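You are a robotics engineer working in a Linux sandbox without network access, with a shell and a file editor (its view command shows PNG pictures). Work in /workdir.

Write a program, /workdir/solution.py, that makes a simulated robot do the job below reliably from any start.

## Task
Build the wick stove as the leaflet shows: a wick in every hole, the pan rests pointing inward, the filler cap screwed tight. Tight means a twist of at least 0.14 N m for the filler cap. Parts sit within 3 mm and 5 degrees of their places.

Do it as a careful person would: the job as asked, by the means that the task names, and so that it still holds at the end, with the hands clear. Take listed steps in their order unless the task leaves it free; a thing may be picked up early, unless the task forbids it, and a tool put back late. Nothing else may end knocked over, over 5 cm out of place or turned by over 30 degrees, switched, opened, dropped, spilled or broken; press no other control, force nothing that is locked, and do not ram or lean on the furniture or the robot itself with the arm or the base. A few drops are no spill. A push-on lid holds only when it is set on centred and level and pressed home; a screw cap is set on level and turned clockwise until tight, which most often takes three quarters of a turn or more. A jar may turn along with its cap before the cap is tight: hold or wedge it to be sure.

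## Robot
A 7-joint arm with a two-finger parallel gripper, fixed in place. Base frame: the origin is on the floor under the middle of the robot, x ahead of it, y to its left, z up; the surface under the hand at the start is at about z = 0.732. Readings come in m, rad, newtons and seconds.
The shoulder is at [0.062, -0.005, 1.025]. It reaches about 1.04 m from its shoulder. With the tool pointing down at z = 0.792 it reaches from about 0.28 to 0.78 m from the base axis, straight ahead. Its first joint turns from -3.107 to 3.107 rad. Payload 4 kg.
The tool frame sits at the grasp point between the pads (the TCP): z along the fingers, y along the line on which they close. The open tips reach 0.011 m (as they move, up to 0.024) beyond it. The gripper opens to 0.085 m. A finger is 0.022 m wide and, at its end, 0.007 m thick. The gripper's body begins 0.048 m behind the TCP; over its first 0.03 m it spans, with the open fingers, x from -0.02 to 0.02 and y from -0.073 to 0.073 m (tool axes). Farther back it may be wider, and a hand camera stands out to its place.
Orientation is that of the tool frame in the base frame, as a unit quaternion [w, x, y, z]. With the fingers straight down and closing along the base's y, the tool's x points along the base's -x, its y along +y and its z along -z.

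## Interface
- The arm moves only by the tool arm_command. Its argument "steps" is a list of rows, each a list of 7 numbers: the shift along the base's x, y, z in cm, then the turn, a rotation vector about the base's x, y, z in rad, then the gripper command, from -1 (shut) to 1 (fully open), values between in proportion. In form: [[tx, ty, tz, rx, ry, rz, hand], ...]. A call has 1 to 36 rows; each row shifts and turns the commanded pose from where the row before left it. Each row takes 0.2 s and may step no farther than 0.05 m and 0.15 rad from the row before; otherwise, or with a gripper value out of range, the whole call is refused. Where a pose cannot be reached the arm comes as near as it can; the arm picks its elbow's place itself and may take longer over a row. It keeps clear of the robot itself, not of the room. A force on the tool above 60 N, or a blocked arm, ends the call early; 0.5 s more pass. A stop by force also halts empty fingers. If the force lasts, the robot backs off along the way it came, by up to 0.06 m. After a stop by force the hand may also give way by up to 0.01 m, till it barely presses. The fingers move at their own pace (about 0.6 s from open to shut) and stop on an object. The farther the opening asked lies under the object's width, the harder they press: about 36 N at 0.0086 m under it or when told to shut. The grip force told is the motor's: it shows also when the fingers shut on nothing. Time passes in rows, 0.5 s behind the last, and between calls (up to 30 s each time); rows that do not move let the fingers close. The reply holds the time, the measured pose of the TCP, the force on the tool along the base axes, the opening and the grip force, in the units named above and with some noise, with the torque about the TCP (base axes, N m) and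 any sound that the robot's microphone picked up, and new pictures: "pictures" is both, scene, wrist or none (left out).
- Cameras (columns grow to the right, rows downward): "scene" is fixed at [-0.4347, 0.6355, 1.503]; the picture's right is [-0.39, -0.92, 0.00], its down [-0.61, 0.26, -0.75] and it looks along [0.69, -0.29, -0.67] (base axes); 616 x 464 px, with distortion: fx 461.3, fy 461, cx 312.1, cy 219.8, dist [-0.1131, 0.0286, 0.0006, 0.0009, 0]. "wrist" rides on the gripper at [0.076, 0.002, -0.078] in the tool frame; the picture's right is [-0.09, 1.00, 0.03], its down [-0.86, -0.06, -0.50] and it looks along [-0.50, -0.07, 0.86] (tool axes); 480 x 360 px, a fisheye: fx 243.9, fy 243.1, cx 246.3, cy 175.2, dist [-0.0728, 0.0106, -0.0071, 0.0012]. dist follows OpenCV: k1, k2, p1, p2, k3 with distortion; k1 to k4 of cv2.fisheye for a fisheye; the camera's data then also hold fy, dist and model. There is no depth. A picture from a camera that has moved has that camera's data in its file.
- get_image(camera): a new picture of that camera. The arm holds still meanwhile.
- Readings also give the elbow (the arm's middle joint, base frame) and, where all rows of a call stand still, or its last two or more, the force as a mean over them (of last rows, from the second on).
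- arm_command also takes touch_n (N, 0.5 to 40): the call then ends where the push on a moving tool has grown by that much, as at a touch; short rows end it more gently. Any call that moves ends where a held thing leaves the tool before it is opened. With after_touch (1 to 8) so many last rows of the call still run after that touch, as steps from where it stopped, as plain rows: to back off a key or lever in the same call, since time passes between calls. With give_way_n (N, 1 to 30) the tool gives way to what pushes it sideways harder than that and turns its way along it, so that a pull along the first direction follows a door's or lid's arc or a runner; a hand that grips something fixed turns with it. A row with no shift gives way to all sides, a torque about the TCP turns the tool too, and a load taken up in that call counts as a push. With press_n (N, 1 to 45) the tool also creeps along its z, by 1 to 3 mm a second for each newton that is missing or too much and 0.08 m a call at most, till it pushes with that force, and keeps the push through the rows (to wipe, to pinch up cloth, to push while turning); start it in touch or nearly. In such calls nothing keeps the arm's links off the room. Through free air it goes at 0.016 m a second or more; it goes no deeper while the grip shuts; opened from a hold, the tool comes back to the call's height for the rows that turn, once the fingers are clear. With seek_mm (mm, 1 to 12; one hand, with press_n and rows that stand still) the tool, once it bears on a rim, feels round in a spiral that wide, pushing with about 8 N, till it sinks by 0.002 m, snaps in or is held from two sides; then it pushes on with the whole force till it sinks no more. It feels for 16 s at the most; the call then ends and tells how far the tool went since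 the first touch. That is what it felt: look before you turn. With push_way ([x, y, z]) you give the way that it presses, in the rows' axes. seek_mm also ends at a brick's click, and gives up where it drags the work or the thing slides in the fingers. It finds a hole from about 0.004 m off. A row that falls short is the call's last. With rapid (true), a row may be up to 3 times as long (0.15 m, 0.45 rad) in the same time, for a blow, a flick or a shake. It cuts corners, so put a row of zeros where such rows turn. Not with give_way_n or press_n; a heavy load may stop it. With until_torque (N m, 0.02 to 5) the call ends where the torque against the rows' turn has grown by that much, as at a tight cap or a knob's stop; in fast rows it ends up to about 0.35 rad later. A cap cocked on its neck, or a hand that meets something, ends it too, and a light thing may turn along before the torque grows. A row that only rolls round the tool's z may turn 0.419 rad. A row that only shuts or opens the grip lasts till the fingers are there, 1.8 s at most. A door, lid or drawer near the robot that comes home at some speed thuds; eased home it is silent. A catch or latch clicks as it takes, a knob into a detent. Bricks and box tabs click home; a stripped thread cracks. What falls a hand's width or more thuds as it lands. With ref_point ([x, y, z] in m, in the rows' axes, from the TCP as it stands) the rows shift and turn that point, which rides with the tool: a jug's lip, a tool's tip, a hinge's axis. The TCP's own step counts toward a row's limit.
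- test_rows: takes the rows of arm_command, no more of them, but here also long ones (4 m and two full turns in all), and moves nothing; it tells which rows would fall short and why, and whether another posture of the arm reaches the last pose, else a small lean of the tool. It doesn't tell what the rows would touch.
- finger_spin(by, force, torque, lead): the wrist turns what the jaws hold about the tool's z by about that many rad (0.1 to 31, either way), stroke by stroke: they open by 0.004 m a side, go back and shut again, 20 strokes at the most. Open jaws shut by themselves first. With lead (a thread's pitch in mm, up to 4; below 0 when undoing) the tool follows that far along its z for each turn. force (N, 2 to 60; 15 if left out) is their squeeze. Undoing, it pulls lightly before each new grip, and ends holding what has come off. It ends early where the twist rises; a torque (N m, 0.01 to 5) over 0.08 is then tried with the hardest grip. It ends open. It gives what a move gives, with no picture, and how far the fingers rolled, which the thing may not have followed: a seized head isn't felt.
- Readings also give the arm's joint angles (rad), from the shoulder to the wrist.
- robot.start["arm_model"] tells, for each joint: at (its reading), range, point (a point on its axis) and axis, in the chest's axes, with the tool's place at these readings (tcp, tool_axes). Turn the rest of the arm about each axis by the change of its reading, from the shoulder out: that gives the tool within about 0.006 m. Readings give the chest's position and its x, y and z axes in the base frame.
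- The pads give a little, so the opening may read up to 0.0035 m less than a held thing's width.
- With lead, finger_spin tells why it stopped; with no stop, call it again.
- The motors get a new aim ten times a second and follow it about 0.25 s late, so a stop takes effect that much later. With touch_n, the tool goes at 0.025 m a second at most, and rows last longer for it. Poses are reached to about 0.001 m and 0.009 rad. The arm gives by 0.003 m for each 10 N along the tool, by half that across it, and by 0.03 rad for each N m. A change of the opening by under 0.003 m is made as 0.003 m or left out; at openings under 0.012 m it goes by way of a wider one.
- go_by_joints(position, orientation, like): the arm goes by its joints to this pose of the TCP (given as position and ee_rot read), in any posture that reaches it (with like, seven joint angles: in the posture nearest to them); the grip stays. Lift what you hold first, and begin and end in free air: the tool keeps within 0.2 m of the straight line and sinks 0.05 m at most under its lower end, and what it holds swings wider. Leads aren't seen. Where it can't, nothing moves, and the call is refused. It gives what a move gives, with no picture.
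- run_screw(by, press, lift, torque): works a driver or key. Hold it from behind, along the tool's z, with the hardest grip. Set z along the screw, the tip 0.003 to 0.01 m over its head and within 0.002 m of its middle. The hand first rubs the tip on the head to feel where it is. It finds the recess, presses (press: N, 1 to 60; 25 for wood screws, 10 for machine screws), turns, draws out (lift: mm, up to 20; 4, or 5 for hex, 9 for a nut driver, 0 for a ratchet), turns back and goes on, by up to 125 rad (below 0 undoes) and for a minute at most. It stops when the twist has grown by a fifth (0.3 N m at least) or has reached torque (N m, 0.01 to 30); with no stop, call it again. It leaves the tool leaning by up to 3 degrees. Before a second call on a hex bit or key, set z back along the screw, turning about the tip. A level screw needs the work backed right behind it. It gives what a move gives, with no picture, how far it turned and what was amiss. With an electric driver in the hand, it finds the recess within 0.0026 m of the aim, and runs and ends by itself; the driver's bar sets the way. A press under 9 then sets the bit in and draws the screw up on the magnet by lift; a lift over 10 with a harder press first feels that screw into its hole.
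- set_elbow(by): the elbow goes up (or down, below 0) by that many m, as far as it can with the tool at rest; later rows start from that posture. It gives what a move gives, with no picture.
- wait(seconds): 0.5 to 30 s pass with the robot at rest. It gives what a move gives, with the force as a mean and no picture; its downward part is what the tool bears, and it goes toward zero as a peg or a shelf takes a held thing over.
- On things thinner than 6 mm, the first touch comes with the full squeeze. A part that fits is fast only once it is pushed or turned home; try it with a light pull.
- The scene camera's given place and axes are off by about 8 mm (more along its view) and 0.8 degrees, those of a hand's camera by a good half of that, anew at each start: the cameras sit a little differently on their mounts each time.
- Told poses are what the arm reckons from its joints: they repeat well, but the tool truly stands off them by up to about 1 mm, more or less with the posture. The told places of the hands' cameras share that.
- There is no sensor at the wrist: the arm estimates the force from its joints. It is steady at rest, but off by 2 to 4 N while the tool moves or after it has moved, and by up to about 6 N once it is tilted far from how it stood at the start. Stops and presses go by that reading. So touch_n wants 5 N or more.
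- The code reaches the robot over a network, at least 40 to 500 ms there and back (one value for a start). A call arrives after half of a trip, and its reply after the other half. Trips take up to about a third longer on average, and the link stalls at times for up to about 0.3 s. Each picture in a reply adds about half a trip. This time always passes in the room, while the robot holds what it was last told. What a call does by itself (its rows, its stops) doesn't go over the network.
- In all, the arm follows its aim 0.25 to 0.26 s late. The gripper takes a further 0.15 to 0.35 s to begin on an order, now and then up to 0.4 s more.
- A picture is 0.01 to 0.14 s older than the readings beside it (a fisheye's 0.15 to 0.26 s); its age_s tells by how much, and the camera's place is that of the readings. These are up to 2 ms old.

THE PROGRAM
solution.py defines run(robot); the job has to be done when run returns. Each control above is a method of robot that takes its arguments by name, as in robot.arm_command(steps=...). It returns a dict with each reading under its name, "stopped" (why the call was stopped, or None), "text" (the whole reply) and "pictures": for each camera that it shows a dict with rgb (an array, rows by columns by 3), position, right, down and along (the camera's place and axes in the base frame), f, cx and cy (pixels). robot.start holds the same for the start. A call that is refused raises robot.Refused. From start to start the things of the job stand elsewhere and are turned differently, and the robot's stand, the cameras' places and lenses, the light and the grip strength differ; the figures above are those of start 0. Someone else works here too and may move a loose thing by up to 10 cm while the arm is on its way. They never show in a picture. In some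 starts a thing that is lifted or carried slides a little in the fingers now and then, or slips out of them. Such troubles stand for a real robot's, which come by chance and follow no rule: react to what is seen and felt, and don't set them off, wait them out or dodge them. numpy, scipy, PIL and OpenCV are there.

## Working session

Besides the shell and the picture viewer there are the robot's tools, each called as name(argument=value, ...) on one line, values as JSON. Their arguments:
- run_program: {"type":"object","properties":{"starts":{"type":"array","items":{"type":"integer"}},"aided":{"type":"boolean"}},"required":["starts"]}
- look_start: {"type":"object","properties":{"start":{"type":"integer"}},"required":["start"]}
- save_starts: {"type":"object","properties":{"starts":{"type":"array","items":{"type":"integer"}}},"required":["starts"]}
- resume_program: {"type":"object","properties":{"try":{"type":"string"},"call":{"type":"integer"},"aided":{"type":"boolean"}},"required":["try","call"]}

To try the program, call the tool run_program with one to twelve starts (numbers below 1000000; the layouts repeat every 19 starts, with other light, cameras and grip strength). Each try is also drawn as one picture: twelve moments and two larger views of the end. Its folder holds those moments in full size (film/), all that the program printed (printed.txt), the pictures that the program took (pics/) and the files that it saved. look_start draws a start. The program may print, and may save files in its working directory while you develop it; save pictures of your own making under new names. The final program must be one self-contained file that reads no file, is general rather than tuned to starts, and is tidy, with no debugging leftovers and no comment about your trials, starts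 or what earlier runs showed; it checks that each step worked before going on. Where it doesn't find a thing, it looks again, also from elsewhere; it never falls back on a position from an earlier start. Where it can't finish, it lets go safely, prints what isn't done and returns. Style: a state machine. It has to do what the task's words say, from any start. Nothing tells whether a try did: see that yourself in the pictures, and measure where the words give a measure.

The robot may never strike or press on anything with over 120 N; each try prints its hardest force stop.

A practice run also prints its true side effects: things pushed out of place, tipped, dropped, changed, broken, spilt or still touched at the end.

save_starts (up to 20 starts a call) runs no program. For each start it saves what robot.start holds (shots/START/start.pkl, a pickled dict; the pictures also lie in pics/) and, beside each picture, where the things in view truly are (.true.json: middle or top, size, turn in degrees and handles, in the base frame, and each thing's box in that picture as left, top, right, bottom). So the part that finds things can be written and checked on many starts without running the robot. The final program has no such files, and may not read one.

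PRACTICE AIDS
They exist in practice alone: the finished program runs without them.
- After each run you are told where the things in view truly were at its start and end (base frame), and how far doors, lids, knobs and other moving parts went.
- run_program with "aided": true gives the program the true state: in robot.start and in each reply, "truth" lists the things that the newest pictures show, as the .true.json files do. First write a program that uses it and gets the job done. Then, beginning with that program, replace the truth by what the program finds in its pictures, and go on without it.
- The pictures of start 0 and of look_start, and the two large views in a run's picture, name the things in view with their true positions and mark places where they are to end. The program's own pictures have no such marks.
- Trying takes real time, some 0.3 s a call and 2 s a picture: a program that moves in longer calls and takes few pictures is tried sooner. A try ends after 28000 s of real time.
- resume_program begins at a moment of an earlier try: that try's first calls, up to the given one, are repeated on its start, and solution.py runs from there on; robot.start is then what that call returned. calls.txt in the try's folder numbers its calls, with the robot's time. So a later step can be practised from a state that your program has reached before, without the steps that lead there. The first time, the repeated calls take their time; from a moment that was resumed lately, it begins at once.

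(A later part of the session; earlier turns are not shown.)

```bash
cd /workdir && cat build.sh && ls runs | tail -8 && wc -l src/* && grep -n "aim\|touch\|foot err\|peck" runs/044_start343/printed.txt | head -60
```

```text
#!/bin/bash
# ./build.sh [scenario]  -> dev build;  ./build.sh final -> tidy build
cd /workdir
python3 - "$1" <<'P'
import glob,sys,re
mode=sys.argv[1]
src='\n\n'.join(open(f).read().strip('\n')+'\n' for f in sorted(glob.glob('src/[a-g]_*.py')))
if mode=='final': src=re.sub(r'(?m)^ *note\(.*\n','',src)
else: src+=open('src/y_debug.py').read()+(open(f'dev/scen_{mode}.py').read() if mode else '')
open('solution.py','w').write(src)
P
python3 -m pyflakes solution.py 2>/dev/null; python3 -c "import solution"
040_start340
040_start343
040_start346
040_start348
042_start327
042_start343
043_start343
044_start343
   161 src/a_head.py
   212 src/b_shot.py
   266 src/c_shape.py
   311 src/d_find.py
   160 src/e_arm.py
   351 src/f_plan.py
   687 src/g_job.py
    61 src/y_debug.py
  2209 total
1:pan rest 2, peck: the part has slid in the fingers
```

```bash
cd /workdir && ls runs/044_start343; cat runs/044_start343/printed.txt; cat src/y_debug.py | head -70
```

```text
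calls.txt
film
film.png
log.pkl
notes.txt
pics
printed.txt
solution.py
trace.txt
pan rest 2, peck: the part has slid in the fingers
The stove is built.


# ---- development hooks
import pickle as _pk, sys as _sys, traceback as _tb, time as _tm
_LOG, _CALLS, _NOTES, _JOB, _TRUTH, _N = [], [], [], [None], [[]], [0]
_shoot, _run, _take, _init = Arm.shoot, run, Arm.take, Job.__init__
_NAMES = {'tank': 'stove tank', 'wick': 'stove wick', 'wide sleeve': 'wide flame sleeve', 'narrow sleeve': 'narrow flame sleeve'}
def _stack(n):
    f = _sys._getframe(2); names = []
    while f and len(names) < n and f.f_code.co_name != 'run':
        names.append(f.f_code.co_name); f = f.f_back
    return "/".join(names)
def _pp(p): return None if p is None else (p.p.copy(), p.R.copy())
def _init2(self, robot):
    _JOB[0] = self; _init(self, robot)
def _shoot2(self):
    s = _shoot(self); j = _JOB[0]
    r = dict(self.reply); r["tag"] = _stack(4); r["mount"] = self.mount.copy(); r["white"] = self.white.copy()
    pic = dict(r["pictures"]["wrist"]); pic["rgb"] = cv2.imencode(".png", pic["rgb"])[1]; r["pictures"] = {"wrist": pic}
    r["step"] = j.steps[0].name if j.steps else ""; r["held"] = _pp(j.held); r["call"] = _N[0]
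    r["things"] = [(t.kind.name, _pp(t.pose)) for t in j.bench.things()] if j.bench else []
    _TRUTH[0] = r.get("truth") or []
    _LOG.append(r)
    _CALLS.append(f"   shot {len(_LOG)-1} {r['tag']}")
    return s
def _take2(self, r):
    extra = [l for l in r['text'].split('\n') if l.split(':')[0] not in ('time_s','position','ee_rot','ft_force','mean force','torque','finger_gap','grip_force','joint angles','elbow','chest position','chest axes',"joints allow a turn about the tool's z of")]
    _CALLS.append(f"{_N[0]} t{r['time_s']} {_stack(5)} {r['position']} F{r.get('mean force', r['ft_force'])} T{r['torque']} gap {r['finger_gap']} j7 {r['joint angles'][6]} {' '.join(extra)[:260]}")
    _N[0] += 1
    return _take(self, r)
def note(tag, pose, *vals, kind=None):
    j = _JOB[0]; err = ""
    kind = kind or (TANK if tag in ("tank", "cal") else None)
    T = _TRUTH[0]
    if isinstance(T, dict): T = T.get("things") or sum([v.get("things", []) if isinstance(v, dict) else v for v in T.values()], [])
    if kind:
        c = pose.apply([0.0215 if kind is REST else 0, 0, kind.height / 2])
        T = [t for t in T if t["name"] == _NAMES.get(kind.name, kind.name) and "centre" in t]
        if T:
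            t = min(T, key=lambda t: np.linalg.norm(c - t["centre"]))
            err = " err " + " ".join(f"{x:.1f}" for x in (c - t["centre"]) * 1000) + f" tilt {pose.tilt/DEG:.1f}/{t['tilt']}"
            if kind in (TANK, REST): err += f" yaw {wrap(pose.yaw - (t['yaw'] + (-90 if kind is TANK else 180)) * DEG) / DEG:.1f}"
    line = f"{j.steps[0].name if j.steps else ''}: {tag} s{len(_LOG)-1} c{_N[0]} " + " ".join(f"{v:.2f}" for v in vals) + err
    _CALLS.append("   # " + line); _NOTES.append(line)
Arm.shoot, Arm.take, Job.__init__ = _shoot2, _take2, _init2
_print = print
def print(*a, **k):
    line = ">> " + " ".join(str(x) for x in a)
    _CALLS.append("   " + line); _NOTES.append(line + f" s{len(_LOG)-1} c{_N[0]}"); _print(*a, **k)
def run(robot):
    t0 = _tm.process_time()
    try:
        _run(robot)
    except Exception:
        print(_tb.format_exc()[-900:])
    finally:
        _NOTES.append(f"cpu {_tm.process_time() - t0:.0f}")
        _pk.dump((None, _LOG[:110]), open("log.pkl", "wb"))
        for i in range(110, len(_LOG), 110): _pk.dump((None, _LOG[i:i + 110]), open(f"log{i // 110}.pkl", "wb"))
        open("trace.txt", "w").write("\n".join(_CALLS) + "\n")
        open("notes.txt", "w").write("\n".join(_NOTES) + "\n")
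```

```bash
cd /workdir && cat src/g_job.py
```

```text
# ---------------------------------------------------------------- the job

class State(Enum):
    CALIBRATE = auto()
    SURVEY = auto()
    SEARCH = auto()
    EXAMINE = auto()
    CHOOSE = auto()
    NUDGE = auto()
    LOCATE = auto()
    PICK = auto()
    CARRY = auto()
    GAUGE = auto()
    SIGHT = auto()
    LOWER = auto()
    PECK = auto()
    SPIRAL = auto()
    PRESS = auto()
    RELEASE = auto()
    INSPECT = auto()
    STRAIGHTEN = auto()
    TIGHTEN = auto()
    RECOVER = auto()
    FINISH = auto()
    DONE = auto()


class Job:
    """The state machine: each state is a method that returns the next state."""

    PATIENCE = 16            # setbacks with one part before the job is given up

    def __init__(self, robot):
        self.robot, self.arm = robot, Arm(robot)
        self.bench = None
        self.steps = leaflet()
        self.area = None     # the piece of the bench that the work took up at first
        self.outset = []     # the pictures of the first survey
        self.overview = []   # those of the last survey
        self.suspects = []   # where a part that is missing may be
        self.part = None     # the thing to be fitted next
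        self.stroke = None   # how it is pushed, if it cannot be taken where it is
        self.grip = None     # how it is taken
        self.spin = None     # its turn where it is taken, later its turn on the seat
        self.held = None     # its pose in the tool frame, while it is held
        self.gauged = False  # whether that pose has been checked against several pictures
        self.pecks = []      # where, from the middle of its seat, it has been set down in vain
        self.looks = 0       # how often its seat is still to be looked at, should it go missing
        self.setbacks = 0    # since the last part was fitted
        self.straightened = 0
        self.tight = False

    def run(self):
        state = State.CALIBRATE
        while state is not State.DONE:
            try:
                state = getattr(self, state.name.lower())()
            except Exception as trouble:     # also a refused call or a failed fit: the hand has to get clear
                print(f"{self.step.name if self.steps else 'stove'}, {state.name.lower()}: {trouble}")
                self.setbacks += 1
                if state is State.FINISH:
                    state = State.DONE
                else:
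                    state = State.RECOVER if self.setbacks < self.PATIENCE + 3 else State.FINISH
        left = [step.name for step in self.steps if step.final]
        print("Not done: " + ", ".join(left) if left else "The stove is built.")

    @property
    def step(self):
        return self.steps[0]

    @property
    def seat_pose(self):
        return self.bench.tank.pose @ self.step.seat

    # ------------------------------------------------------------ moving and looking

    def go(self, goal):
        """Takes the tool to goal, as low as the things on the way allow."""
        arm = self.arm
        points = hand_points(round(arm.gap, 3))[::2]
        arm.pivot = np.zeros(3)
        if self.held:
            points = np.vstack([points, self.held.apply(self.step.kind.points)])
            arm.pivot = self.held.p
        things = self.bench.things() if self.bench else []
        far = level_distance(goal.p, arm.pose.p) > 0.12 or goal.R[:, 2] @ arm.pose.R[:, 2] < 0.85
        if far:
            arm.unwind()
        if far and not self.held:
            arm.raise_elbow()
        floor = (self.bench.level if self.bench else BENCH_GUESS) + (0.12 if far else 0.02)
        for height in min(goal.p[2], arm.pose.p[2]) + np.arange(0, 0.4, 0.02):
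            route = arm.route(goal, height)
            swept = (pose.apply(points) for pose in route[1][::-2])
            if all(p[:, 2].min() > floor and clearances(p, things).min(initial=1) > 0.02 for p in swept):
                break
        arm.follow(route)

    def look(self, target, distance, yaw, pitch=0.0):
        """A picture of target from so far beyond the TCP; from farther where there is no room, or outside the work."""
        arm, points = self.arm, hand_points(round(self.arm.opening, 3))
        distance += np.clip(-1.5 * self.area.depth(target), 0, 0.2)
        for more in np.arange(0, 0.2, 0.02):
            pose = arm.view(target, np.array([0.015, 0, distance + more]), arm.allowed(target, yaw), pitch)
            if clearances(pose.apply(points), self.bench.things()).min() > 0.015 and arm.leeway(pose) > 0:
                break
        self.go(pose)
        return arm.shoot()

    def overlook(self, azimuth, radius, level):
        """A picture of the bench from high above a place, given by its direction and distance from the shoulder."""
        place = at_height(self.arm.shoulder + radius * heading(azimuth), level + 0.30)
        self.go(self.arm.within_reach(Pose(place, pointing_down(azimuth + np.pi / 2, -8 * DEG)), place))
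        return self.arm.shoot()

    def measure_tank(self, shots, others=()):
        """Brings the tank's pose up to date. Tells whether the pictures show it near where it was."""
        tank = self.bench.tank
        match = Match(TANK, tank.pose, shots, self.bench.things()[1:] + list(others))
        if match.weight < 20:
            return False
        pose, score = match.best(freedom(0.0015, yaw=0.01), caution=1 / match.weight)
        note("tank", pose, score, match.weight)
        if score > 0.4:
            tank.pose = pose
        return score > 0.4

    def find_tank(self):
        """Makes sure of the tank from above, and finds it anew if it has been moved."""
        tank, was = self.bench.tank, self.bench.tank.pose

        def view(side):
            return self.look(tank.middle, 0.27 + 0.1 * bool(self.held), self.arm.azimuth(tank.middle) + side * DEG)

        for side in (90, -90, 150):
            shot = view(side)
            if self.measure_tank([shot]):
                if level_distance(tank.pose.p, was.p) < 0.003:
                    tank.pose = was
                return
            for _, rim in find(TANK_RIM, [shot], was.p, 0.1, 1)[:1]:
                tank.pose = upright(rim.pose.p, was.yaw)
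                shots = [view(side), view(side + 180)]
                tank.pose = face_neck(shots, tank.pose, 1 * DEG)
                if self.measure_tank(shots):
                    return
            tank.pose = was
        raise Trouble("the tank is not to be seen")

    # ------------------------------------------------------------ getting to know the bench

    def glimpse_tank(self):
        """Roughly where the tank's top is: by the fixed camera, or else by the hand's."""
        around = at_height(self.arm.shoulder, BENCH_GUESS + BODY[1])
        spot = spot_tank(Shot(self.robot.get_image(camera="scene")["pictures"]["scene"]), around, 0.9)
        if spot is not None and self.setbacks % 3 < 2:
            return spot
        first = self.arm.azimuth(self.robot.start["position"])
        for azimuth in np.clip(first + np.array([0, -25, 25, -50, 50]) * DEG, -110 * DEG, 110 * DEG):
            spot = spot_tank(self.overlook(azimuth, 0.55, BENCH_GUESS + 0.02), around + 0.55 * heading(azimuth), 0.25)
            if spot is not None:
                return spot
        raise Trouble("the tank is not to be seen")

    def calibrate(self):
        """Finds the tank, and by its holes the bench's height and the error of the camera's mount."""
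        arm, spot = self.arm, self.glimpse_tank()
        azimuth, tank, mount, shots, sightings, miss = arm.azimuth(spot), None, np.zeros(6), [], [], 1.0
        way = -DEG if self.setbacks % 2 == 0 else DEG
        for side, aim, pitch, roll in [(30, (0.03, 0, 0.22), 0, 0), (60, (0.01, 0, 0.13), 0, 0),
                                       (110, (0.04, 0, 0.14), -25, 0), (150, (0.03, 0.06, 0.13), 0, 0),
                                       (195, (0.03, 0, 0.15), 20, 0), (240, (0.03, -0.06, 0.13), 0, 0),
                                       (280, (0.03, 0, 0.15), 0, -22), (320, (0.06, 0, 0.13), 0, 0)]:
            self.go(arm.view(spot + UP * 0.02, np.array(aim), azimuth + side * way, pitch * DEG, roll * DEG))
            shot = arm.shoot().correct(mount)
            shots.append(shot)
            if tank is None:
                spot = spot_tank(shot, spot, 0.13)
                tank = spot is not None and match_holes(shot, upright(spot - UP * BODY[1]), 0.02)
            here = tank and match_holes(shot, tank, 0.015)
            if not here:
                raise Trouble("the tank's holes are not to be seen")
            seen = hole_sightings(shot, here)
            if seen:
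                sightings.append((shot, seen))
            if len(sightings) > 1:
                mount, tank, miss = fit_mount(sightings, tank, mount)
        if len(sightings) < 5 or miss > 0.4:
            raise Trouble("the views of the tank do not agree")
        burner = tank.apply(circle(0.055, SEAT[1], 36))
        grey = np.median(np.vstack([shot.correct(mount).colours(burner)[0] for shot in shots]), 0)
        arm.mount, arm.white = mount, grey / grey.mean()
        for shot in shots:
            shot.rgb /= arm.white
        tank = face_neck(shots, tank, 45 * DEG)
        self.bench = Bench(tank)
        note("cal", tank, miss)
        self.setbacks = 0
        return State.SURVEY

    def survey(self):
        """Goes over the whole bench, from new places after a setback, and lists what stands on it."""
        bench = self.bench
        wanted = Counter(step.kind for step in self.steps)
        self.arm.grip(FULL_GAP)
        if self.overview:
            self.find_tank()
            wanted = Counter(thing.kind for thing in bench.loose if not bench.is_stray(thing))
        wanted[BOTTLE] = 4
        middle = self.arm.azimuth(bench.tank.pose.p) + (0, 7, -7)[self.setbacks % 3] * DEG
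        radii = (0.40, 0.60) if self.setbacks % 4 < 2 else (0.33, 0.66)
        shots = [self.overlook(middle + side * DEG, radii[0], bench.level) for side in (40, 20, 0, -20, -40)]
        shots += [self.overlook(middle + side * DEG, radii[1], bench.level) for side in range(-45, 46, 15)]
        self.outset, self.overview, bench.loose = self.outset or shots, shots, []
        for kind, least in LEAST_RATING.items():
            found = find(kind, shots, bench.tank.pose.p, 0.6, wanted[kind] + 3, bench.things()) if wanted[kind] else []
            for rating, thing in found:
                if len(bench.waiting(kind)) < wanted[kind] and rating > least and bench.is_free(thing):
                    note("survey " + kind.name, thing.pose, rating, kind=kind)
                    bench.loose.append(thing)
            if kind in RACKS:
                bench.place_rack(kind)
        self.area = self.area or bench.area()
        return State.SEARCH

    def promise(self, rating, thing):
        """How likely thing is to be the missing part: less so far from the work, or if it lay there at the outset."""
        bench = self.bench
        if bench.is_known(thing) or not 0.25 < level_distance(thing.middle, self.arm.shoulder) < 0.95:
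            return 0.0
        if bench.homes and bench.is_stray(thing):
            stages = [freedom(0.001, 0.001, 0.02)]
            before = refine(thing.kind, [thing.pose], self.outset, partial(Match, thing.kind), stages)
            rating -= max(before[0][0] - 0.6 * rating, 0)
        return rating / LEAST_RATING[thing.kind] + min(self.area.depth(thing.middle) + 0.1, 0)

    def search(self):
        """Where a part is missing, lists the places at which the survey's pictures may show it."""
        bench, kind = self.bench, self.step.kind
        guesses = [bench.seated(step).pose for step in self.steps if step.kind is kind]
        if len(bench.waiting(kind)) >= len(guesses):
            return State.CHOOSE
        guesses += [thing.pose for _, thing in find(kind, self.overview, bench.tank.pose.p, 0.6, len(guesses))[:15]]
        found = fit_fallen(kind, guesses + fallen_guesses(kind, self.overview, bench), self.overview, bench)
        found = best_of([(self.promise(rating, thing), thing) for rating, thing in found[:40]], 4 + self.setbacks // 2)
        note("search", found[0][1].pose if found else bench.tank.pose, *(rating for rating, _ in found[:5]), kind=kind)
        self.suspects = [thing for promise, thing in found if promise > 0.5]
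        return State.EXAMINE

    def examine(self):
        """Looks from four sides at the next place where the part may be."""
        arm, bench, kind = self.arm, self.bench, self.step.kind
        if not self.suspects:
            return State.CHOOSE
        suspect, arm.opening = self.suspects.pop(0), FULL_GAP
        distance, pitch = 0.10 + 0.7 * kind.size, (10 if kind in DISCS else -8) * DEG
        with bench.assuming(suspect):
            shots = [self.look(suspect.middle, distance, arm.azimuth(suspect.middle) + side * DEG, pitch)
                     for side in (45, 135, 225, 315)]
        rating, thing = fit_closely(suspect, shots, bench)
        note("examine", thing.pose, rating, thing.middle[2] * 1000 - bench.level * 1000, kind=kind)
        if rating < SURE_RATING[kind] * (1 if self.setbacks < 4 else 0.9):
            seats = [step for step in self.steps if step.kind is kind and bench.seated(step).is_about(suspect)]
            thing = fit_seated(seats[0], shots, bench) if seats else None
        if thing and not bench.is_known(thing):
            bench.loose.append(bench.laid_flat(squared(thing)))
            self.suspects = []
        return State.EXAMINE

    # ------------------------------------------------------------ taking a part

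    def planner(self, part=None):
        return Planner(self.arm, self.bench, part or self.part, slack=bool(self.held))

    def put_aside(self, places, cost, limit=np.inf):
        """Puts in a step that sets the part down for a new grip, if one costs less than limit."""
        costs = [cost(place) for place in places]
        if min(costs, default=np.inf) < limit:
            self.steps.insert(0, places[np.argmin(costs)])
            note("stage", self.seat_pose, min(costs), *self.step.seat.p, self.step.seat.tilt / DEG)

    def choose(self):
        """Picks out the part for the next step: a stray one first, and of the pan rests the one hardest to fit."""
        if not self.steps or self.setbacks >= self.PATIENCE:
            return State.FINISH
        bench, kind = self.bench, self.step.kind
        parts = sorted(bench.waiting(kind), key=lambda part: level_distance(part.pose.p, self.arm.shoulder))
        if not parts:
            raise Trouble("no such part is to be seen")
        if kind is REST or any(map(bench.is_stray, parts)):
            costs = np.array([[min(planner.plan(planner.part, step)[0], 99) for step in self.steps if step.kind is kind]
                              for planner in map(self.planner, parts)])
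            pairs = zip(*linear_sum_assignment(costs))
            first, seat = max(pairs, key=lambda pair: (bench.is_stray(parts[pair[0]]), costs[pair]))
< truncated lines 296-378 >
...arm.pose.p) * [1, 0, 1])
        self.check_grip()
        self.bench.misses.pop()

    def pick(self):
        bench, part = self.bench, self.part
        self.take_hold()
        self.gauged = False
        bench.loose.remove(part)
        if not bench.is_stray(part):
            bench.homes.append(Thing(part.kind, upright(part.pose.p, part.pose.yaw)))
        self.arm.line((part.pose @ self.spin @ self.grip.pose).shifted(UP * LIFT), step=0.008)
        self.check_grip()
        return State.CARRY

    @property
    def holding(self):
        return self.held is not None and self.grip.fits(self.arm.gap)

    @property
    def by_edges(self):
        """Whether a pan rest is held by its narrow sides, where it swings easily."""
        return self.step.kind is REST and self.grip.width > 0.01

    def check_grip(self):
        if not self.holding:
            raise Trouble("the part is not in the fingers")

    def slip(self, shots, swings=(-24, -16, -10, -5, 5, 10, 16, 24)):
        """A round part's new pose in the tool frame, where the pictures show that it has slipped; else None."""
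        tool = self.arm.pose
        part = Thing(self.step.kind, tool @ self.held)
        shots = [shot.moved_to(tool) for shot in shots]
        pose = fit_slipped(part, part.pose.apply(self.grip.contact), shots, self.bench.things(), swings)
        note("track", part.pose, kind=part.kind)
        note("slid", pose, len(shots), *(1000 * (pose.p - part.pose.p)), kind=part.kind) if pose else 0
        return pose and tool.inverse() @ pose

    # ------------------------------------------------------------ fitting a part

    def over_seat(self, height):
        """The tool's pose that holds the part so far above its seat."""
        return (self.seat_pose @ self.spin @ self.held.inverse()).shifted(UP * height)

    def above_seat(self):
        return (self.arm.pose @ self.held).p[2] - self.seat_pose.p[2]

    def delivery(self, step):
        """The cost of setting the part that is held on this step's seat, and its turn there."""
        grip = replace(self.grip, pose=self.held.inverse())
        return self.planner().best_stance(self.bench.seated(step), grip, grip.width + 0.002, step.hover)

    def approach(self):
        """Goes to above the seat, the last of the way gently."""
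        cost, self.spin = self.delivery(self.step)
        if cost == np.inf:
            raise Trouble("the hand cannot get at the seat")
        self.go(self.over_seat(self.step.hover + 0.02))
        self.arm.line(self.over_seat(self.step.hover), step=0.005, touch_n=7)

    def carry(self):
        """Brings the part over its seat, and looks at both until they are in line."""
        arm, step = self.arm, self.step
        self.approach()
        self.pecks, doubtful = [], step.on_tank
        for _ in range(5):
            shot = arm.shoot()
            self.check_grip()
            if step.kind is not REST and step.seat.stands and not self.gauged and (self.setbacks or self.slip([shot])):
                return State.GAUGE
            if step.on_tank and not self.measure_tank([shot], [Thing(step.kind, arm.pose @ self.held)]) and doubtful:
                self.find_tank()
                self.approach()
                doubtful = False
            elif arm.pose.near(self.over_seat(step.hover), 0.003, 0.02):
                return State.SIGHT if self.by_edges and step.seat.stands else State.LOWER
            else:
                self.approach()
        raise Trouble("the part does not line up with its seat")

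    def gauge(self):
        """Finds how a round part hangs in the fingers, from pictures of it against different backgrounds."""
        arm, shots = self.arm, []
        for offset in [*circle(0.03, 0.03, 4), UP * 0.03]:
            pose = arm.within_reach(self.over_seat(self.step.hover).shifted(offset))
            if len(shots) < 4 and self.planner().crowding(pose, arm.gap) < 1:
                self.go(pose)
                shots.append(arm.shoot())
        self.check_grip()
        self.held, self.gauged = self.slip(shots or [arm.shoot()]) or self.held, True
        return State.CARRY

    def sight(self):
        """Finds how a pan rest hangs that is held by its edges, from pictures of its foot clear of the dark socket."""
        arm, seat, matches = self.arm, self.seat_pose, []
        ahead = -np.sign(seat.R[:, 1] @ arm.pose.R[:, 0])
        for offset in ([-0.04, 0, 0.012], [0, 0.015 * ahead, 0.012]):
            self.go(self.over_seat(self.step.hover).shifted(seat.R @ offset))
            shot = arm.shoot()
            matches.append(Match(REST, arm.pose @ self.held, [shot], held=True, top=0.045))
        self.check_grip()
        offsets = level_grid(np.zeros(3), 0.015, 0.0003).reshape(-1, 3) * [0.2, 1, 0]
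        scores = sum(match.rate(mover(offsets @ match.pose.R.T)) for match in matches) - 10 * np.abs(offsets[:, 1])
        swing = np.cross(offsets[scores.argmax()], self.grip.contact) / (self.grip.contact @ self.grip.contact)
        note("sight", arm.pose @ self.held, *(1000 * offsets[scores.argmax()])[:2], scores.max() / 2, kind=REST)
        self.held = self.held @ Pose(self.grip.contact, turn(swing)) @ Pose(-self.grip.contact)
        self.go(self.over_seat(self.step.hover + 0.012))
        return State.LOWER

    def lower(self):
        """Takes the part down to just above the rim of its seat."""
        self.arm.line(self.over_seat(self.step.entry + 0.002), step=0.005, touch_n=6)
        return State.PECK

    def touch_down(self, offset):
        """Lifts the part off, and lowers it so far beside its seat until it touches."""
        arm = self.arm
        arm.line(arm.pose.shifted(UP * 0.003))
        arm.settle(self.over_seat(self.above_seat()).shifted(offset))
        note("aim", arm.pose, *(1000 * offset @ self.seat_pose.R)[1::-1], *(1000 * self.seat_pose.local((arm.pose @ self.held).p))[::-1])
        if not arm.line(self.over_seat(-0.01).shifted(offset), step=0.002, touch_n=6):
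            raise Trouble("the part meets nothing where its seat should be")
        note("touch", self.arm.pose, *(1000 * self.seat_pose.local((arm.pose @ self.held).p))[::-1])

    def has_entered(self):
        """Whether the part has got past the rim of its seat; one that seems not to may only have slid."""
        self.check_grip()
        early = self.above_seat() - self.step.entry
        if self.step.kind is REST and early > 0.0025:
            self.held = self.held.shifted(-early * self.arm.pose.R[2])
            raise Trouble("the part has slid in the fingers")
        if self.step.kind in TUBES + DISCS and self.above_seat() > 0.003:
            self.held = self.slip([self.arm.shoot()], swings=()) or self.held
        return self.above_seat() <= max(0.55 * self.step.entry, self.step.entry - 0.006, 0.003)

    @property
    def feel(self):
        """How the seat is felt for: the part's play in it, the number of pecks, and how far inward each spiral begins."""
        if self.step.kind is REST:
            return (0.0006, 14, []) if self.by_edges else (0.0006, 8, [0, 0.006, -0.005])
        return (0.0011, 12, [0]) if self.gauged else (0.0011, 5, [])

    def peck(self):
        """Sets the part down where its seat is most likely to be, going by the places where it was not."""
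        play, most, _ = self.feel
        offsets = level_grid(np.zeros(3), 0.004, 0.0002)
        odds = np.exp(-np.linalg.norm(offsets, axis=-1) / 0.0012)
        for place in self.pecks:
            odds *= 1 - np.exp(-(level_distance(offsets, place) / play) ** 2)
        self.touch_down(offsets[peaks(blur(odds, 2), 1, 1)[0]])
        if not self.step.entry or self.has_entered():
            return State.PRESS
        self.pecks.append((self.arm.pose @ self.held).p - self.seat_pose.p)
        if len(self.pecks) >= most:
            return State.SPIRAL
        if self.by_edges:    # every touch makes it swing
            self.arm.line(self.over_seat(self.step.hover))
            return State.SIGHT
        return State.PECK

    def spiral(self):
        """Feels for the seat with the part bearing on its rim."""
        for inward in self.feel[2]:
            self.touch_down(inward * self.seat_pose.R[:, 0])
            self.arm.rest(4, press_n=10, seek_mm=5, push_way=[0, 0, -1])
            note("seek", self.arm.pose, self.above_seat() * 1000)
            if self.has_entered():
                return State.PRESS
        raise Trouble("the part does not go in")

    def press(self):
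        """Presses home a part that is neither screwed on nor only set aside."""
        if self.step.final and self.step.kind is not CAP:
            self.arm.rest(5, press_n=12, push_way=[0, 0, -1])
            note("press", self.arm.pose, self.above_seat() * 1000)
        return State.RELEASE

    def release(self):
        arm, step = self.arm, self.step
        if step.kind is not CAP and step.final:
            arm.line(arm.pose.shifted(UP * 0.002))
        away = (arm.pose @ self.held).R @ self.grip.away
        arm.grip(self.grip.release)
        self.held, arm.pivot = None, np.zeros(3)
        arm.line(arm.pose.shifted(away), step=0.008)
        if step.final:
            self.looks = 2
            return State.INSPECT
        self.suspects = [self.bench.seated(self.steps.pop(0))]
        self.setbacks += 1
        return State.EXAMINE

    def inspect(self):
        """Looks from two sides, new ones after a setback, whether the part sits in its place."""
        arm, bench, step = self.arm, self.bench, self.step
        self.looks -= 1
        arm.opening = max(arm.opening, 0.06)
        side = (80 if arm.twist(arm.pose) < 70 * DEG else -80) * DEG
        part, yaw = bench.seated(step), yaw_of(arm.pose.R) - (side / 2 if self.setbacks else 0)
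        with bench.assuming(part):
            shots = [self.look(part.pose.apply(UP * step.kind.height), 0.10, yaw + angle) for angle in (0, side)]
            if not self.measure_tank(shots):
                self.find_tank()
        part = fit_seated(step, shots, bench)
        if part is None:
            raise Trouble("the part is not to be seen in its place")
        if step.kind is CAP and not self.tight:
            return State.TIGHTEN
        if step.kind is REST and part.pose.tilt > 1.7 * DEG and self.straightened < 2:
            self.part = part
            return State.STRAIGHTEN
        bench.fitted.append(self.steps.pop(0))
        self.setbacks, self.looks, self.straightened, bench.misses = 0, 0, 0, []
        return State.CHOOSE

    def straighten(self):
        """Sets upright a pan rest that leans as far as the play of its socket lets it."""
        self.straightened += 1
        _, grip, self.spin = self.planner().plan(self.part, self.step)
        if grip is None:
            return State.INSPECT
        self.grip = grip
        self.stand_by()
        self.take_hold()
        self.arm.settle(self.over_seat(-0.001), 0.0007)
        return State.RELEASE

    def sector(self, place):
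        """Where the hand has most room to turn above place: the yaw to begin at, and how far it may go clockwise."""
        yaws = self.arm.azimuth(place) - np.arange(30, 335, 5) * DEG
        points, things = hand_points(0.045), self.bench.things()[1:]
        gaps = np.array([clearances(Pose(place, pointing_down(yaw)).apply(points), things).min() for yaw in yaws])
        detours = np.abs(wrap(yaws - yaw_of(self.arm.pose.R)))
        _, i, n = max((min(gaps[i:i + n + 1].min(), 0.025) * n ** 0.5 - 0.002 * detours[i], i, n)
                      for n in (3, 6, 9, 12, 16, 20, 24) for i in range(len(yaws) - n))
        return yaws[i], n * 5 * DEG

    def tighten(self):
        """Screws the cap down in strokes, within the sector where the hand has room, until the twist is there."""
        arm, step, grip = self.arm, self.step, grips(CAP)[0].pose
        yaw, stroke = self.sector((self.seat_pose @ grip).p - UP * 0.009)
        note("stroke", arm.pose, stroke / DEG)

        def stance():
            return Pose((self.seat_pose @ grip).p, pointing_down(yaw))

        arm.opening, self.looks, turned = grips(CAP)[0].opening, self.PATIENCE, 0.0
        self.go(stance().shifted(UP * 0.025))
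        if arm.line(stance(), step=0.008, touch_n=8):
            raise Trouble("the fingers met something on the way down")
        while turned < 30:
            arm.settle(stance(), 0.0007)
            reply = arm.take(self.robot.finger_spin(by=stroke, force=20, torque=CAP_TWIST, lead=1000 * LEAD))
            arm.opening, rolled = arm.gap, abs(reply["fingers rolled"])
            turned += rolled
            step.seat = step.seat.raised_to(max(step.seat.p[2] - LEAD * rolled / (2 * np.pi), CAP_DOWN))
            if reply["stopped"]:
                break
            back = (yaw - yaw_of(arm.pose.R) + 0.3) % (2 * np.pi) - 0.3
            arm.send([[0, 0, 0, 0, 0, back / 6]] * 6)
        note("tight", arm.pose, turned, step.seat.p[2] * 1000)
        if "torque asked" not in (reply["stopped"] or ""):
            raise Trouble("the cap is not tight")
        self.tight, step.seat = True, step.seat.raised_to(CAP_DOWN)
        arm.line(arm.pose.shifted(UP * 0.02), step=0.008)
        return State.INSPECT

    # ------------------------------------------------------------ after a trouble, and at the end

    def recover(self):
        """Gets the hand clear, and takes the step up again at the state that suits."""
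        arm = self.arm
        arm.rest(2)
        if self.holding:
            self.gauged = False
            arm.line(arm.pose.shifted(UP * np.clip(self.step.hover - self.above_seat(), 0.01, 0.09)), step=0.008)
            arm.unwind()
            if not self.step.final or self.setbacks % 3 == 0 or self.setbacks > self.PATIENCE:
                self.steps = [step for step in self.steps if step.final]
                self.put_aside(self.planner().places_aside(self.steps), lambda place: self.delivery(place)[0])
            return State.CARRY
        if self.held:
            arm.grip(max(self.grip.release, arm.gap + 0.008))
        self.held, arm.pivot = None, np.zeros(3)
        arm.line(arm.within_reach(arm.pose.shifted(UP * 0.04)), step=0.008)
        arm.unwind()
        if self.setbacks >= self.PATIENCE:
            return State.FINISH
        if self.bench is None:
            return State.CALIBRATE
        if self.looks > 0:
            return State.INSPECT
        if self.suspects:
            return State.EXAMINE
        self.steps = [step for step in self.steps if step.final]
        return State.SURVEY

    def finish(self):
        """Sets down what may still be held, and takes the hand away."""
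        arm = self.arm
        if self.holding:
            arm.line(arm.pose.raised_to(self.bench.level), step=0.01, touch_n=6)
            arm.grip(self.grip.release)
        self.held = None
        self.go(arm.pose.raised_to(ALOFT))
        return State.DONE


def run(robot):
    Job(robot).run()
```

```bash
cd /workdir && cat runs/044_start343/notes.txt | head -80; grep -c . runs/044_start343/trace.txt; grep "foot err" runs/044_start343/trace.txt | head -30; cat dev/scen_r343.py
```

```text
pan rest 1: survey pan rest s11 c27 0.66 err 0.4 -0.8 0.1 tilt 2.8/4 yaw -0.7
pan rest 1: survey pan rest s11 c27 0.62 err 0.3 0.6 -0.6 tilt 1.5/2 yaw -0.2
pan rest 1: survey bottle s11 c27 0.48
pan rest 1: survey bottle s11 c27 0.46
pan rest 1: survey bottle s11 c27 0.42
pan rest 1: search s11 c27 0.96 0.49 0.47 0.40 err 0.8 0.6 -0.2 tilt 90.0/90 yaw 0.2
pan rest 1: examine s15 c35 0.73 2.10 err 0.3 0.6 -0.2 tilt 90.0/90 yaw 0.2
pan rest 1: plan s15 c35 3.68 37.00 53.00 15.00
pan rest 1: locate s16 c37 0.81 0.98 err 0.6 0.7 0.3 tilt 90.0/90 yaw 0.4
pan rest 1: tank s17 c45 0.56 48.44 err 0.4 -0.8 -0.2 tilt 0.0/0 yaw 0.1
pan rest 1: sight s19 c49 0.12 -1.50 0.85 err -1.3 -0.2 -0.6 tilt 0.4/0 yaw -0.1
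pan rest 1: aim s19 c52 0.00 0.00 32.13 0.17 0.39
pan rest 1: touch s19 c53 0.46 -0.48 -0.37
     true-believed (seat axes) [-1.   0.4  0.3] tilt 0 bel 0.1 yaw 6.0 F [1.5, -0.3, 0.0] gap 0.0161
pan rest 1: press s19 c54 0.69
pan rest 1: tank s21 c61 0.64 150.61 err 0.0 -0.5 -0.2 tilt 0.0/0 yaw -0.2
pan rest 1: inspect s21 c61 0.54 0.99 -1.55 -0.19 -0.32 1.47 err -1.2 0.8 -1.6 tilt 1.5/2 yaw -0.5
pan rest 2: plan s21 c61 0.43 0.00 2.84 5.00
pan rest 2: locate s23 c65 0.75 0.99 err -0.3 -1.5 -0.1 tilt 2.9/4 yaw -0.4
pan rest 2: tank s24 c76 0.66 43.36 err -2.3 -1.7 -0.2 tilt 0.0/0 yaw -0.4
pan rest 2: aim s24 c82 0.00 0.00 32.36 1.17 -0.09
pan rest 2: touch s24 c83 32.36 1.00 0.31
     true-believed (seat axes) [ 0.5 -0.4 -5.6] tilt 0 bel 0.2 yaw 125.0 F [0.8, 1.5, -0.4] gap 0.0049
>> pan rest 2, peck: the part has slid in the fingers s24 c83
pan rest 2: tank s25 c88 0.68 44.21 err -0.9 -0.5 -0.2 tilt 0.0/0 yaw -0.5
pan rest 2: aim s25 c94 0.00 0.00 35.93 -0.34 0.23
pan rest 2: touch s25 c95 7.29 1.09 -0.10
     true-believed (seat axes) [ 0.7  0.3 -6.6] tilt 1 bel 0.3 yaw 126.0 F [0.6, 0.5, 0.0] gap 0.0049
pan rest 2: press s25 c96 7.30
pan rest 2: tank s27 c103 0.51 210.86 err -0.9 0.3 -0.2 tilt 0.0/0 yaw -0.3
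pan rest 2: inspect s27 c103 0.59 0.99 1.13 -1.01 0.73 1.22 err -0.2 -0.7 -0.5 tilt 1.2/1 yaw -0.5
pan rest 3: plan s27 c103 0.30 0.00 1.54 5.00
pan rest 3: locate s29 c107 0.76 0.99 err -0.3 -1.1 -1.1 tilt 2.0/2 yaw -0.4
pan rest 3: tank s30 c115 0.67 36.84 err -0.5 -0.2 -0.2 tilt 0.0/0 yaw -0.5
pan rest 3: aim s30 c119 0.00 0.00 31.30 0.24 -0.08
pan rest 3: touch s30 c120 26.20 0.01 -0.09
     true-believed (seat axes) [ 0.6 -0.4  0.6] tilt 0 bel 0.1 yaw -114.0 F [0.8, 0.8, 1.5] gap 0.0049
pan rest 3: aim s30 c125 -0.12 0.71 29.71 0.85 0.25
pan rest 3: touch s30 c126 26.19 0.54 0.46
     true-believed (seat axes) [-0.3  0.1  0.6] tilt 0 bel 0.2 yaw -114.0 F [1.1, 0.4, 0.3] gap 0.0049
pan rest 3: aim s30 c131 -0.81 0.15 29.22 -1.55 -1.31
pan rest 3: touch s30 c132 26.22 -1.74 -1.01
     true-believed (seat axes) [-0.2 -0.7  0.6] tilt 0 bel 0.4 yaw -114.0 F [1.4, 1.6, 0.9] gap 0.0049
pan rest 3: aim s30 c134 -0.73 0.33 29.49 -0.66 0.02
pan rest 3: touch s30 c135 26.09 -0.99 0.50
     true-believed (seat axes) [-0.4 -0.6  0.7] tilt 0 bel 0.2 yaw -115.0 F [-0.2, 1.3, 0.3] gap 0.0049
pan rest 3: aim s30 c140 0.21 -0.98 28.93 0.10 -2.55
pan rest 3: touch s30 c141 0.05 -0.14 -0.58
     true-believed (seat axes) [-0.6 -0.3  0.6] tilt 0 bel 0.4 yaw -114.0 F [2.4, 1.8, -0.1] gap 0.0049
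pan rest 3: press s30 c142 0.17
pan rest 3: tank s32 c149 0.57 202.46 err -0.8 -0.4 -0.2 tilt 0.0/0 yaw -0.5
pan rest 3: inspect s32 c149 0.58 0.99 0.52 0.92 0.19 0.86 err -0.4 0.3 -0.9 tilt 0.9/1 yaw -0.9
>> The stove is built. s32 c150
cpu 60
267
      foot err [-0.14 -0.03  0.39] tcp [-0.11 -0.09  0.4 ] rot [0.5 0.4 1.3]
      foot err [-0.37 -0.48 10.46] tcp [-0.24 -0.3  10.43] rot [-1.4  1.1  0.1]
      foot err [ 0.54 -0.76  0.18] tcp [ 0.07 -0.42  0.2 ] rot [-2.6 -3.6 -0. ]
      foot err [-0.17  1.23  0.01] tcp [-0.17  0.64  0.  ] rot [ 4.5  0.  -0.7]
      foot err [ 1.16 -0.82 -0.1 ] tcp [ 1.04 -0.59 -0.1 ] rot [-1.8 -0.9 -0.7]
      foot err [-0.7  -1.03  0.01] tcp [-0.7  -0.45  0.  ] rot [-4.5 -0.  -0.7]
      foot err [-0.09  1.17 -0.19] tcp [-0.09  0.59 -0.2 ] rot [ 4.5  0.  -0.7]
      foot err [ 0.31  1.   42.36] tcp [ 0.19  0.63 42.36] rot [ 2.7 -0.9 -2.5]
      foot err [ 0.22  0.17 -0.  ] tcp [ 0.1 -0.2  0. ] rot [ 2.7 -0.9 -0. ]
      foot err [ 0.42 -1.74 -1.05] tcp [-0.57 -0.41 -1.01] rot [-9.8 -7.3  1.5]
      foot err [0.32 0.97 0.  ] tcp [ 0.57  0.5  -0.01] rot [3.6 1.8 1.5]
      foot err [-0.84  0.41  1.  ] tcp [-0.71 -0.43  0.99] rot [6.3 1.  1.5]
      foot err [ 0.23 -0.34 -0.29] tcp [ 0.71  0.52 -0.31] rot [-6.3  3.5  1.5]
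      foot err [-0.1   1.09 17.29] tcp [-0.46  0.61 17.3 ] rot [ 3.6 -2.6  1.5]
      foot err [-0.17  0.14 -0.2 ] tcp [-0.17  0.14 -0.2 ] rot [0. 0. 0.]
      foot err [ 0.16 -0.63  0.56] tcp [-0.5  -0.19  0.59] rot [-3.2 -5.   1.1]
      foot err [-0.08  0.24 -0.2 ] tcp [ 0.14  0.09 -0.21] rot [ 1.1  1.7 -0.6]
      foot err [-9.00e-02  1.00e-02  3.62e+01] tcp [ 0.13 -0.13 36.19] rot [1.1 1.7 1.1]
      foot err [-0.31  0.19  0.  ] tcp [-0.31  0.19  0.  ] rot [0. 0. 0.]
      foot err [-0.2  -0.48 -0.1 ] tcp [ 0.02 -0.62 -0.11] rot [1.1 1.7 1.1]
      foot err [0.59 0.43 0.3 ] tcp [0.81 0.29 0.29] rot [1.1 1.7 1.1]
      foot err [ 0.11 -0.8  -0.83] tcp [-0.41 -0.15 -0.81] rot [-4.9 -4.  -0.6]
      foot err [-0.46  0.97  0.51] tcp [-0.02  0.68  0.49] rot [ 2.2  3.4 -0.6]
      foot err [-0.25  0.65 36.19] tcp [-0.17  0.29 36.19] rot [ 2.8  0.6 -0.6]
      foot err [-0.3   0.41  0.  ] tcp [-0.3   0.41  0.  ] rot [0. 0. 0.]
      foot err [ 0.4   0.18 -0.3 ] tcp [ 0.48 -0.19 -0.3 ] rot [ 2.8  0.6 -0.6]
      foot err [-0.65  0.8   0.3 ] tcp [-0.57  0.43  0.3 ] rot [ 2.8  0.6 -0.6]
      foot err [ 1.24 -0.3  -0.24] tcp [ 0.44 -0.1  -0.2 ] rot [-1.6 -6.1 -0.6]
      foot err [-1.46 -0.74  0.03] tcp [-0.82 -0.23 -0.  ] rot [-4.   4.9 -0.6]
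      foot err [-1.16 -0.93 36.22] tcp [-0.51 -0.42 36.19] rot [-4.   4.9 -0.6]

def _cal(self):
    K = {k.name: k for k in LEAST_RATING}
    self.arm.mount, self.arm.white = np.array([0.0031379558378873407, 0.002041095406897009, 0.004021381149471037, -0.003925060095687704, 0.0023966267320279944, 0.008617009797750794]), np.array([1.0351803297475388, 1.0407779230453127, 0.9240418075001232])
    b = self.bench = Bench(upright([0.4765412523165058, 0.44347237173670223, 0.736763786260349], -0.9454435336800727))
    b.loose = [Thing(K[n], Pose(p, R)) for n, p, R in [('wind shield', [0.3649519569980535, 0.7077646601981941, 0.736763786260349], [[1.0, 0.0, 0.0], [0.0, 1.0, 0.0], [0.0, 0.0, 1.0]]), ('wide sleeve', [0.7009833218925279, 0.3704160015881028, 0.736763786260349], [[1.0, 0.0, 0.0], [0.0, 1.0, 0.0], [0.0, 0.0, 1.0]]), ('narrow sleeve', [0.1846738971393792, 0.719048158692959, 0.736763786260349], [[1.0, 0.0, 0.0], [0.0, 1.0, 0.0], [0.0, 0.0, 1.0]]), ('pan rest', [0.5623995116795737, 0.15725144054037934, 0.7424609161423344], [[0.9993959768843498, -0.024550127530467578, 0.024596191282672493], [0.024556238037007287, 0.999698448682458, 5.3622349503630616e-05], [-0.02459009070430349, 0.0005503999675760544, 0.9996974664862514]]), ('pan rest', [0.5611904963008869, 0.21229418011434972, 0.7424569831178763], [[0.9992942442595592, -0.03029549021272319, 0.02220803148609356], [0.030332679295661826, 0.9995389607919748, -0.0013395617362935012], [-0.0221572100333742, 0.0020122454297640726, 0.9997524738213291]]), ('pan rest', [0.5594477407005461, 0.26716263322893574, 0.7424598512463615], [[0.9991874779641879, -0.032472279170135204, 0.023873310726880377], [0.03253620111081645, 0.9994679252439638, -0.002293910591663707], [-0.023786119835775766, 0.003068793577750589, 0.9997123601362219]]), ('flame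 spreader', [0.23473144569077503, 0.3862976487228843, 0.736763786260349], [[1.0, 0.0, 0.0], [0.0, 1.0, 0.0], [0.0, 0.0, 1.0]]), ('bottle', [0.7433685394435801, 0.21142607316987136, 0.736763786260349], [[1.0, 0.0, 0.0], [0.0, 1.0, 0.0], [0.0, 0.0, 1.0]]), ('bottle', [0.6954448593746997, 0.13030678110663751, 0.736763786260349], [[1.0, 0.0, 0.0], [0.0, 1.0, 0.0], [0.0, 0.0, 1.0]]), ('bottle', [0.60918222362432, 0.08296812057284413, 0.736763786260349], [[1.0, 0.0, 0.0], [0.0, 1.0, 0.0], [0.0, 0.0, 1.0]]), ('filler cap', [0.31849207590307044, 0.37198230622891865, 0.736763786260349], [[1.0, 0.0, 0.0], [0.0, 1.0, 0.0], [0.0, 0.0, 1.0]]), ('wick', [0.16856146676615483, 0.5348994509675344, 0.742763786260349], [[1.0, 0.0, 0.0], [0.0, 1.0, 0.0], [0.0, 0.0, 1.0]]), ('wick', [0.133186819698522, 0.5534691785774946, 0.742763786260349], [[1.0, 0.0, 0.0], [0.0, 1.0, 0.0], [0.0, 0.0, 1.0]]), ('wick', [0.09770067597663033, 0.5721351679234636, 0.742763786260349], [[1.0, 0.0, 0.0], [0.0, 1.0, 0.0], [0.0, 0.0, 1.0]]), ('wick', [0.18884484118771033, 0.574091682704628, 0.742763786260349], [[1.0, 0.0, 0.0], [0.0, 1.0, 0.0], [0.0, 0.0, 1.0]]), ('wick', [0.0621589134327479, 0.5913863302925764, 0.742763786260349], [[1.0, 0.0, 0.0], [0.0, 1.0, 0.0], [0.0, 0.0, 1.0]]), ('wick', [0.11804944456890758, 0.6114935670838864, 0.742763786260349], [[1.0, 0.0, 0.0], [0.0, 1.0, 0.0], [0.0, 0.0, 1.0]]), ('wick', [0.15379307950626495, 0.5926189515482959, 0.742763786260349], [[1.0, 0.0, 0.0], [0.0, 1.0, 0.0], [0.0, 0.0, 1.0]]), ('wick', [0.08377141894102481, 0.6304267859289034, 0.742763786260349], [[1.0, 0.0, 0.0], [0.0, 1.0, 0.0], [0.0, 0.0, 1.0]])]]
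    for k in RACKS: b.place_rack(k)
    self.area = b.area()
    b.homes = [Thing(t.kind, upright(t.pose.p, t.pose.yaw)) for t in b.loose if t.kind is not BOTTLE]
    b.loose = [t for t in b.loose if t.kind in (REST, BOTTLE)]
    b.fitted, self.steps, self.tight = self.steps[:13], self.steps[13:], True
    return State.SURVEY
Job.calibrate = _cal
_peck = Job.touch_down
def _peck2(self, offset):
    _peck(self, offset)
    keep = self.arm.reply
    r = self.robot.get_image(camera="wrist")
    T = [t for t in r.get("truth", []) if t["name"] == "pan rest"]
    pose = self.arm.pose @ self.held; c = pose.apply([0.0215, 0, 0.0715])
    if T:
        t = min(T, key=lambda t: np.linalg.norm(c - t["centre"]))
        _NOTES.append(f"     true-believed (seat axes) {(1000 * (np.array(t['centre']) - c) @ self.seat_pose.R).round(1)} tilt {t['tilt']} bel {pose.tilt / DEG:.1f} yaw {t['yaw']} F {keep['ft_force']} gap {keep['finger_gap']}")
Job.touch_down = _peck2

_line = Arm.line
def _line2(self, goal, *a, **k):
    r = _line(self, goal, *a, **k); j = _JOB[0]
    if j.held and "touch_down" in _stack(4):
        _CALLS.append(f"      foot err {(1000 * ((self.pose @ j.held).p - (goal @ j.held).p) @ j.seat_pose.R).round(2)} tcp {(1000 * (self.pose.p - goal.p) @ j.seat_pose.R).round(2)} rot {(1000 * turn_vector(self.pose.R @ goal.R.T) @ j.seat_pose.R).round(1)}")
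    return r
Arm.line = _line2
```

```bash
cd /workdir && ./build.sh final && awk 'length>120 {print FILENAME": "FNR": "length}' solution.py; grep -n "note" solution.py; grep -n "open(\|pickle\|truth" solution.py; wc -l solution.py
```

```text
solution.py: 1965: 122
2133 solution.py
```

```bash
cd /workdir && python3 - <<'P'
p='src/g_job.py'
s=open(p).read()
a='''"""How the seat is felt for: the part's play in it, the number of pecks, and how far inward each spiral begins."""'''
b='''"""How to feel for the seat: the play in it, the number of pecks, and how far inward each spiral begins."""'''
assert a in s
open(p,'w').write(s.replace(a,b))
P
./build.sh final && awk 'length>120 {print FILENAME": "FNR": "length}' solution.py; cp -r src dev/src_045
```

```text
(no output)
```

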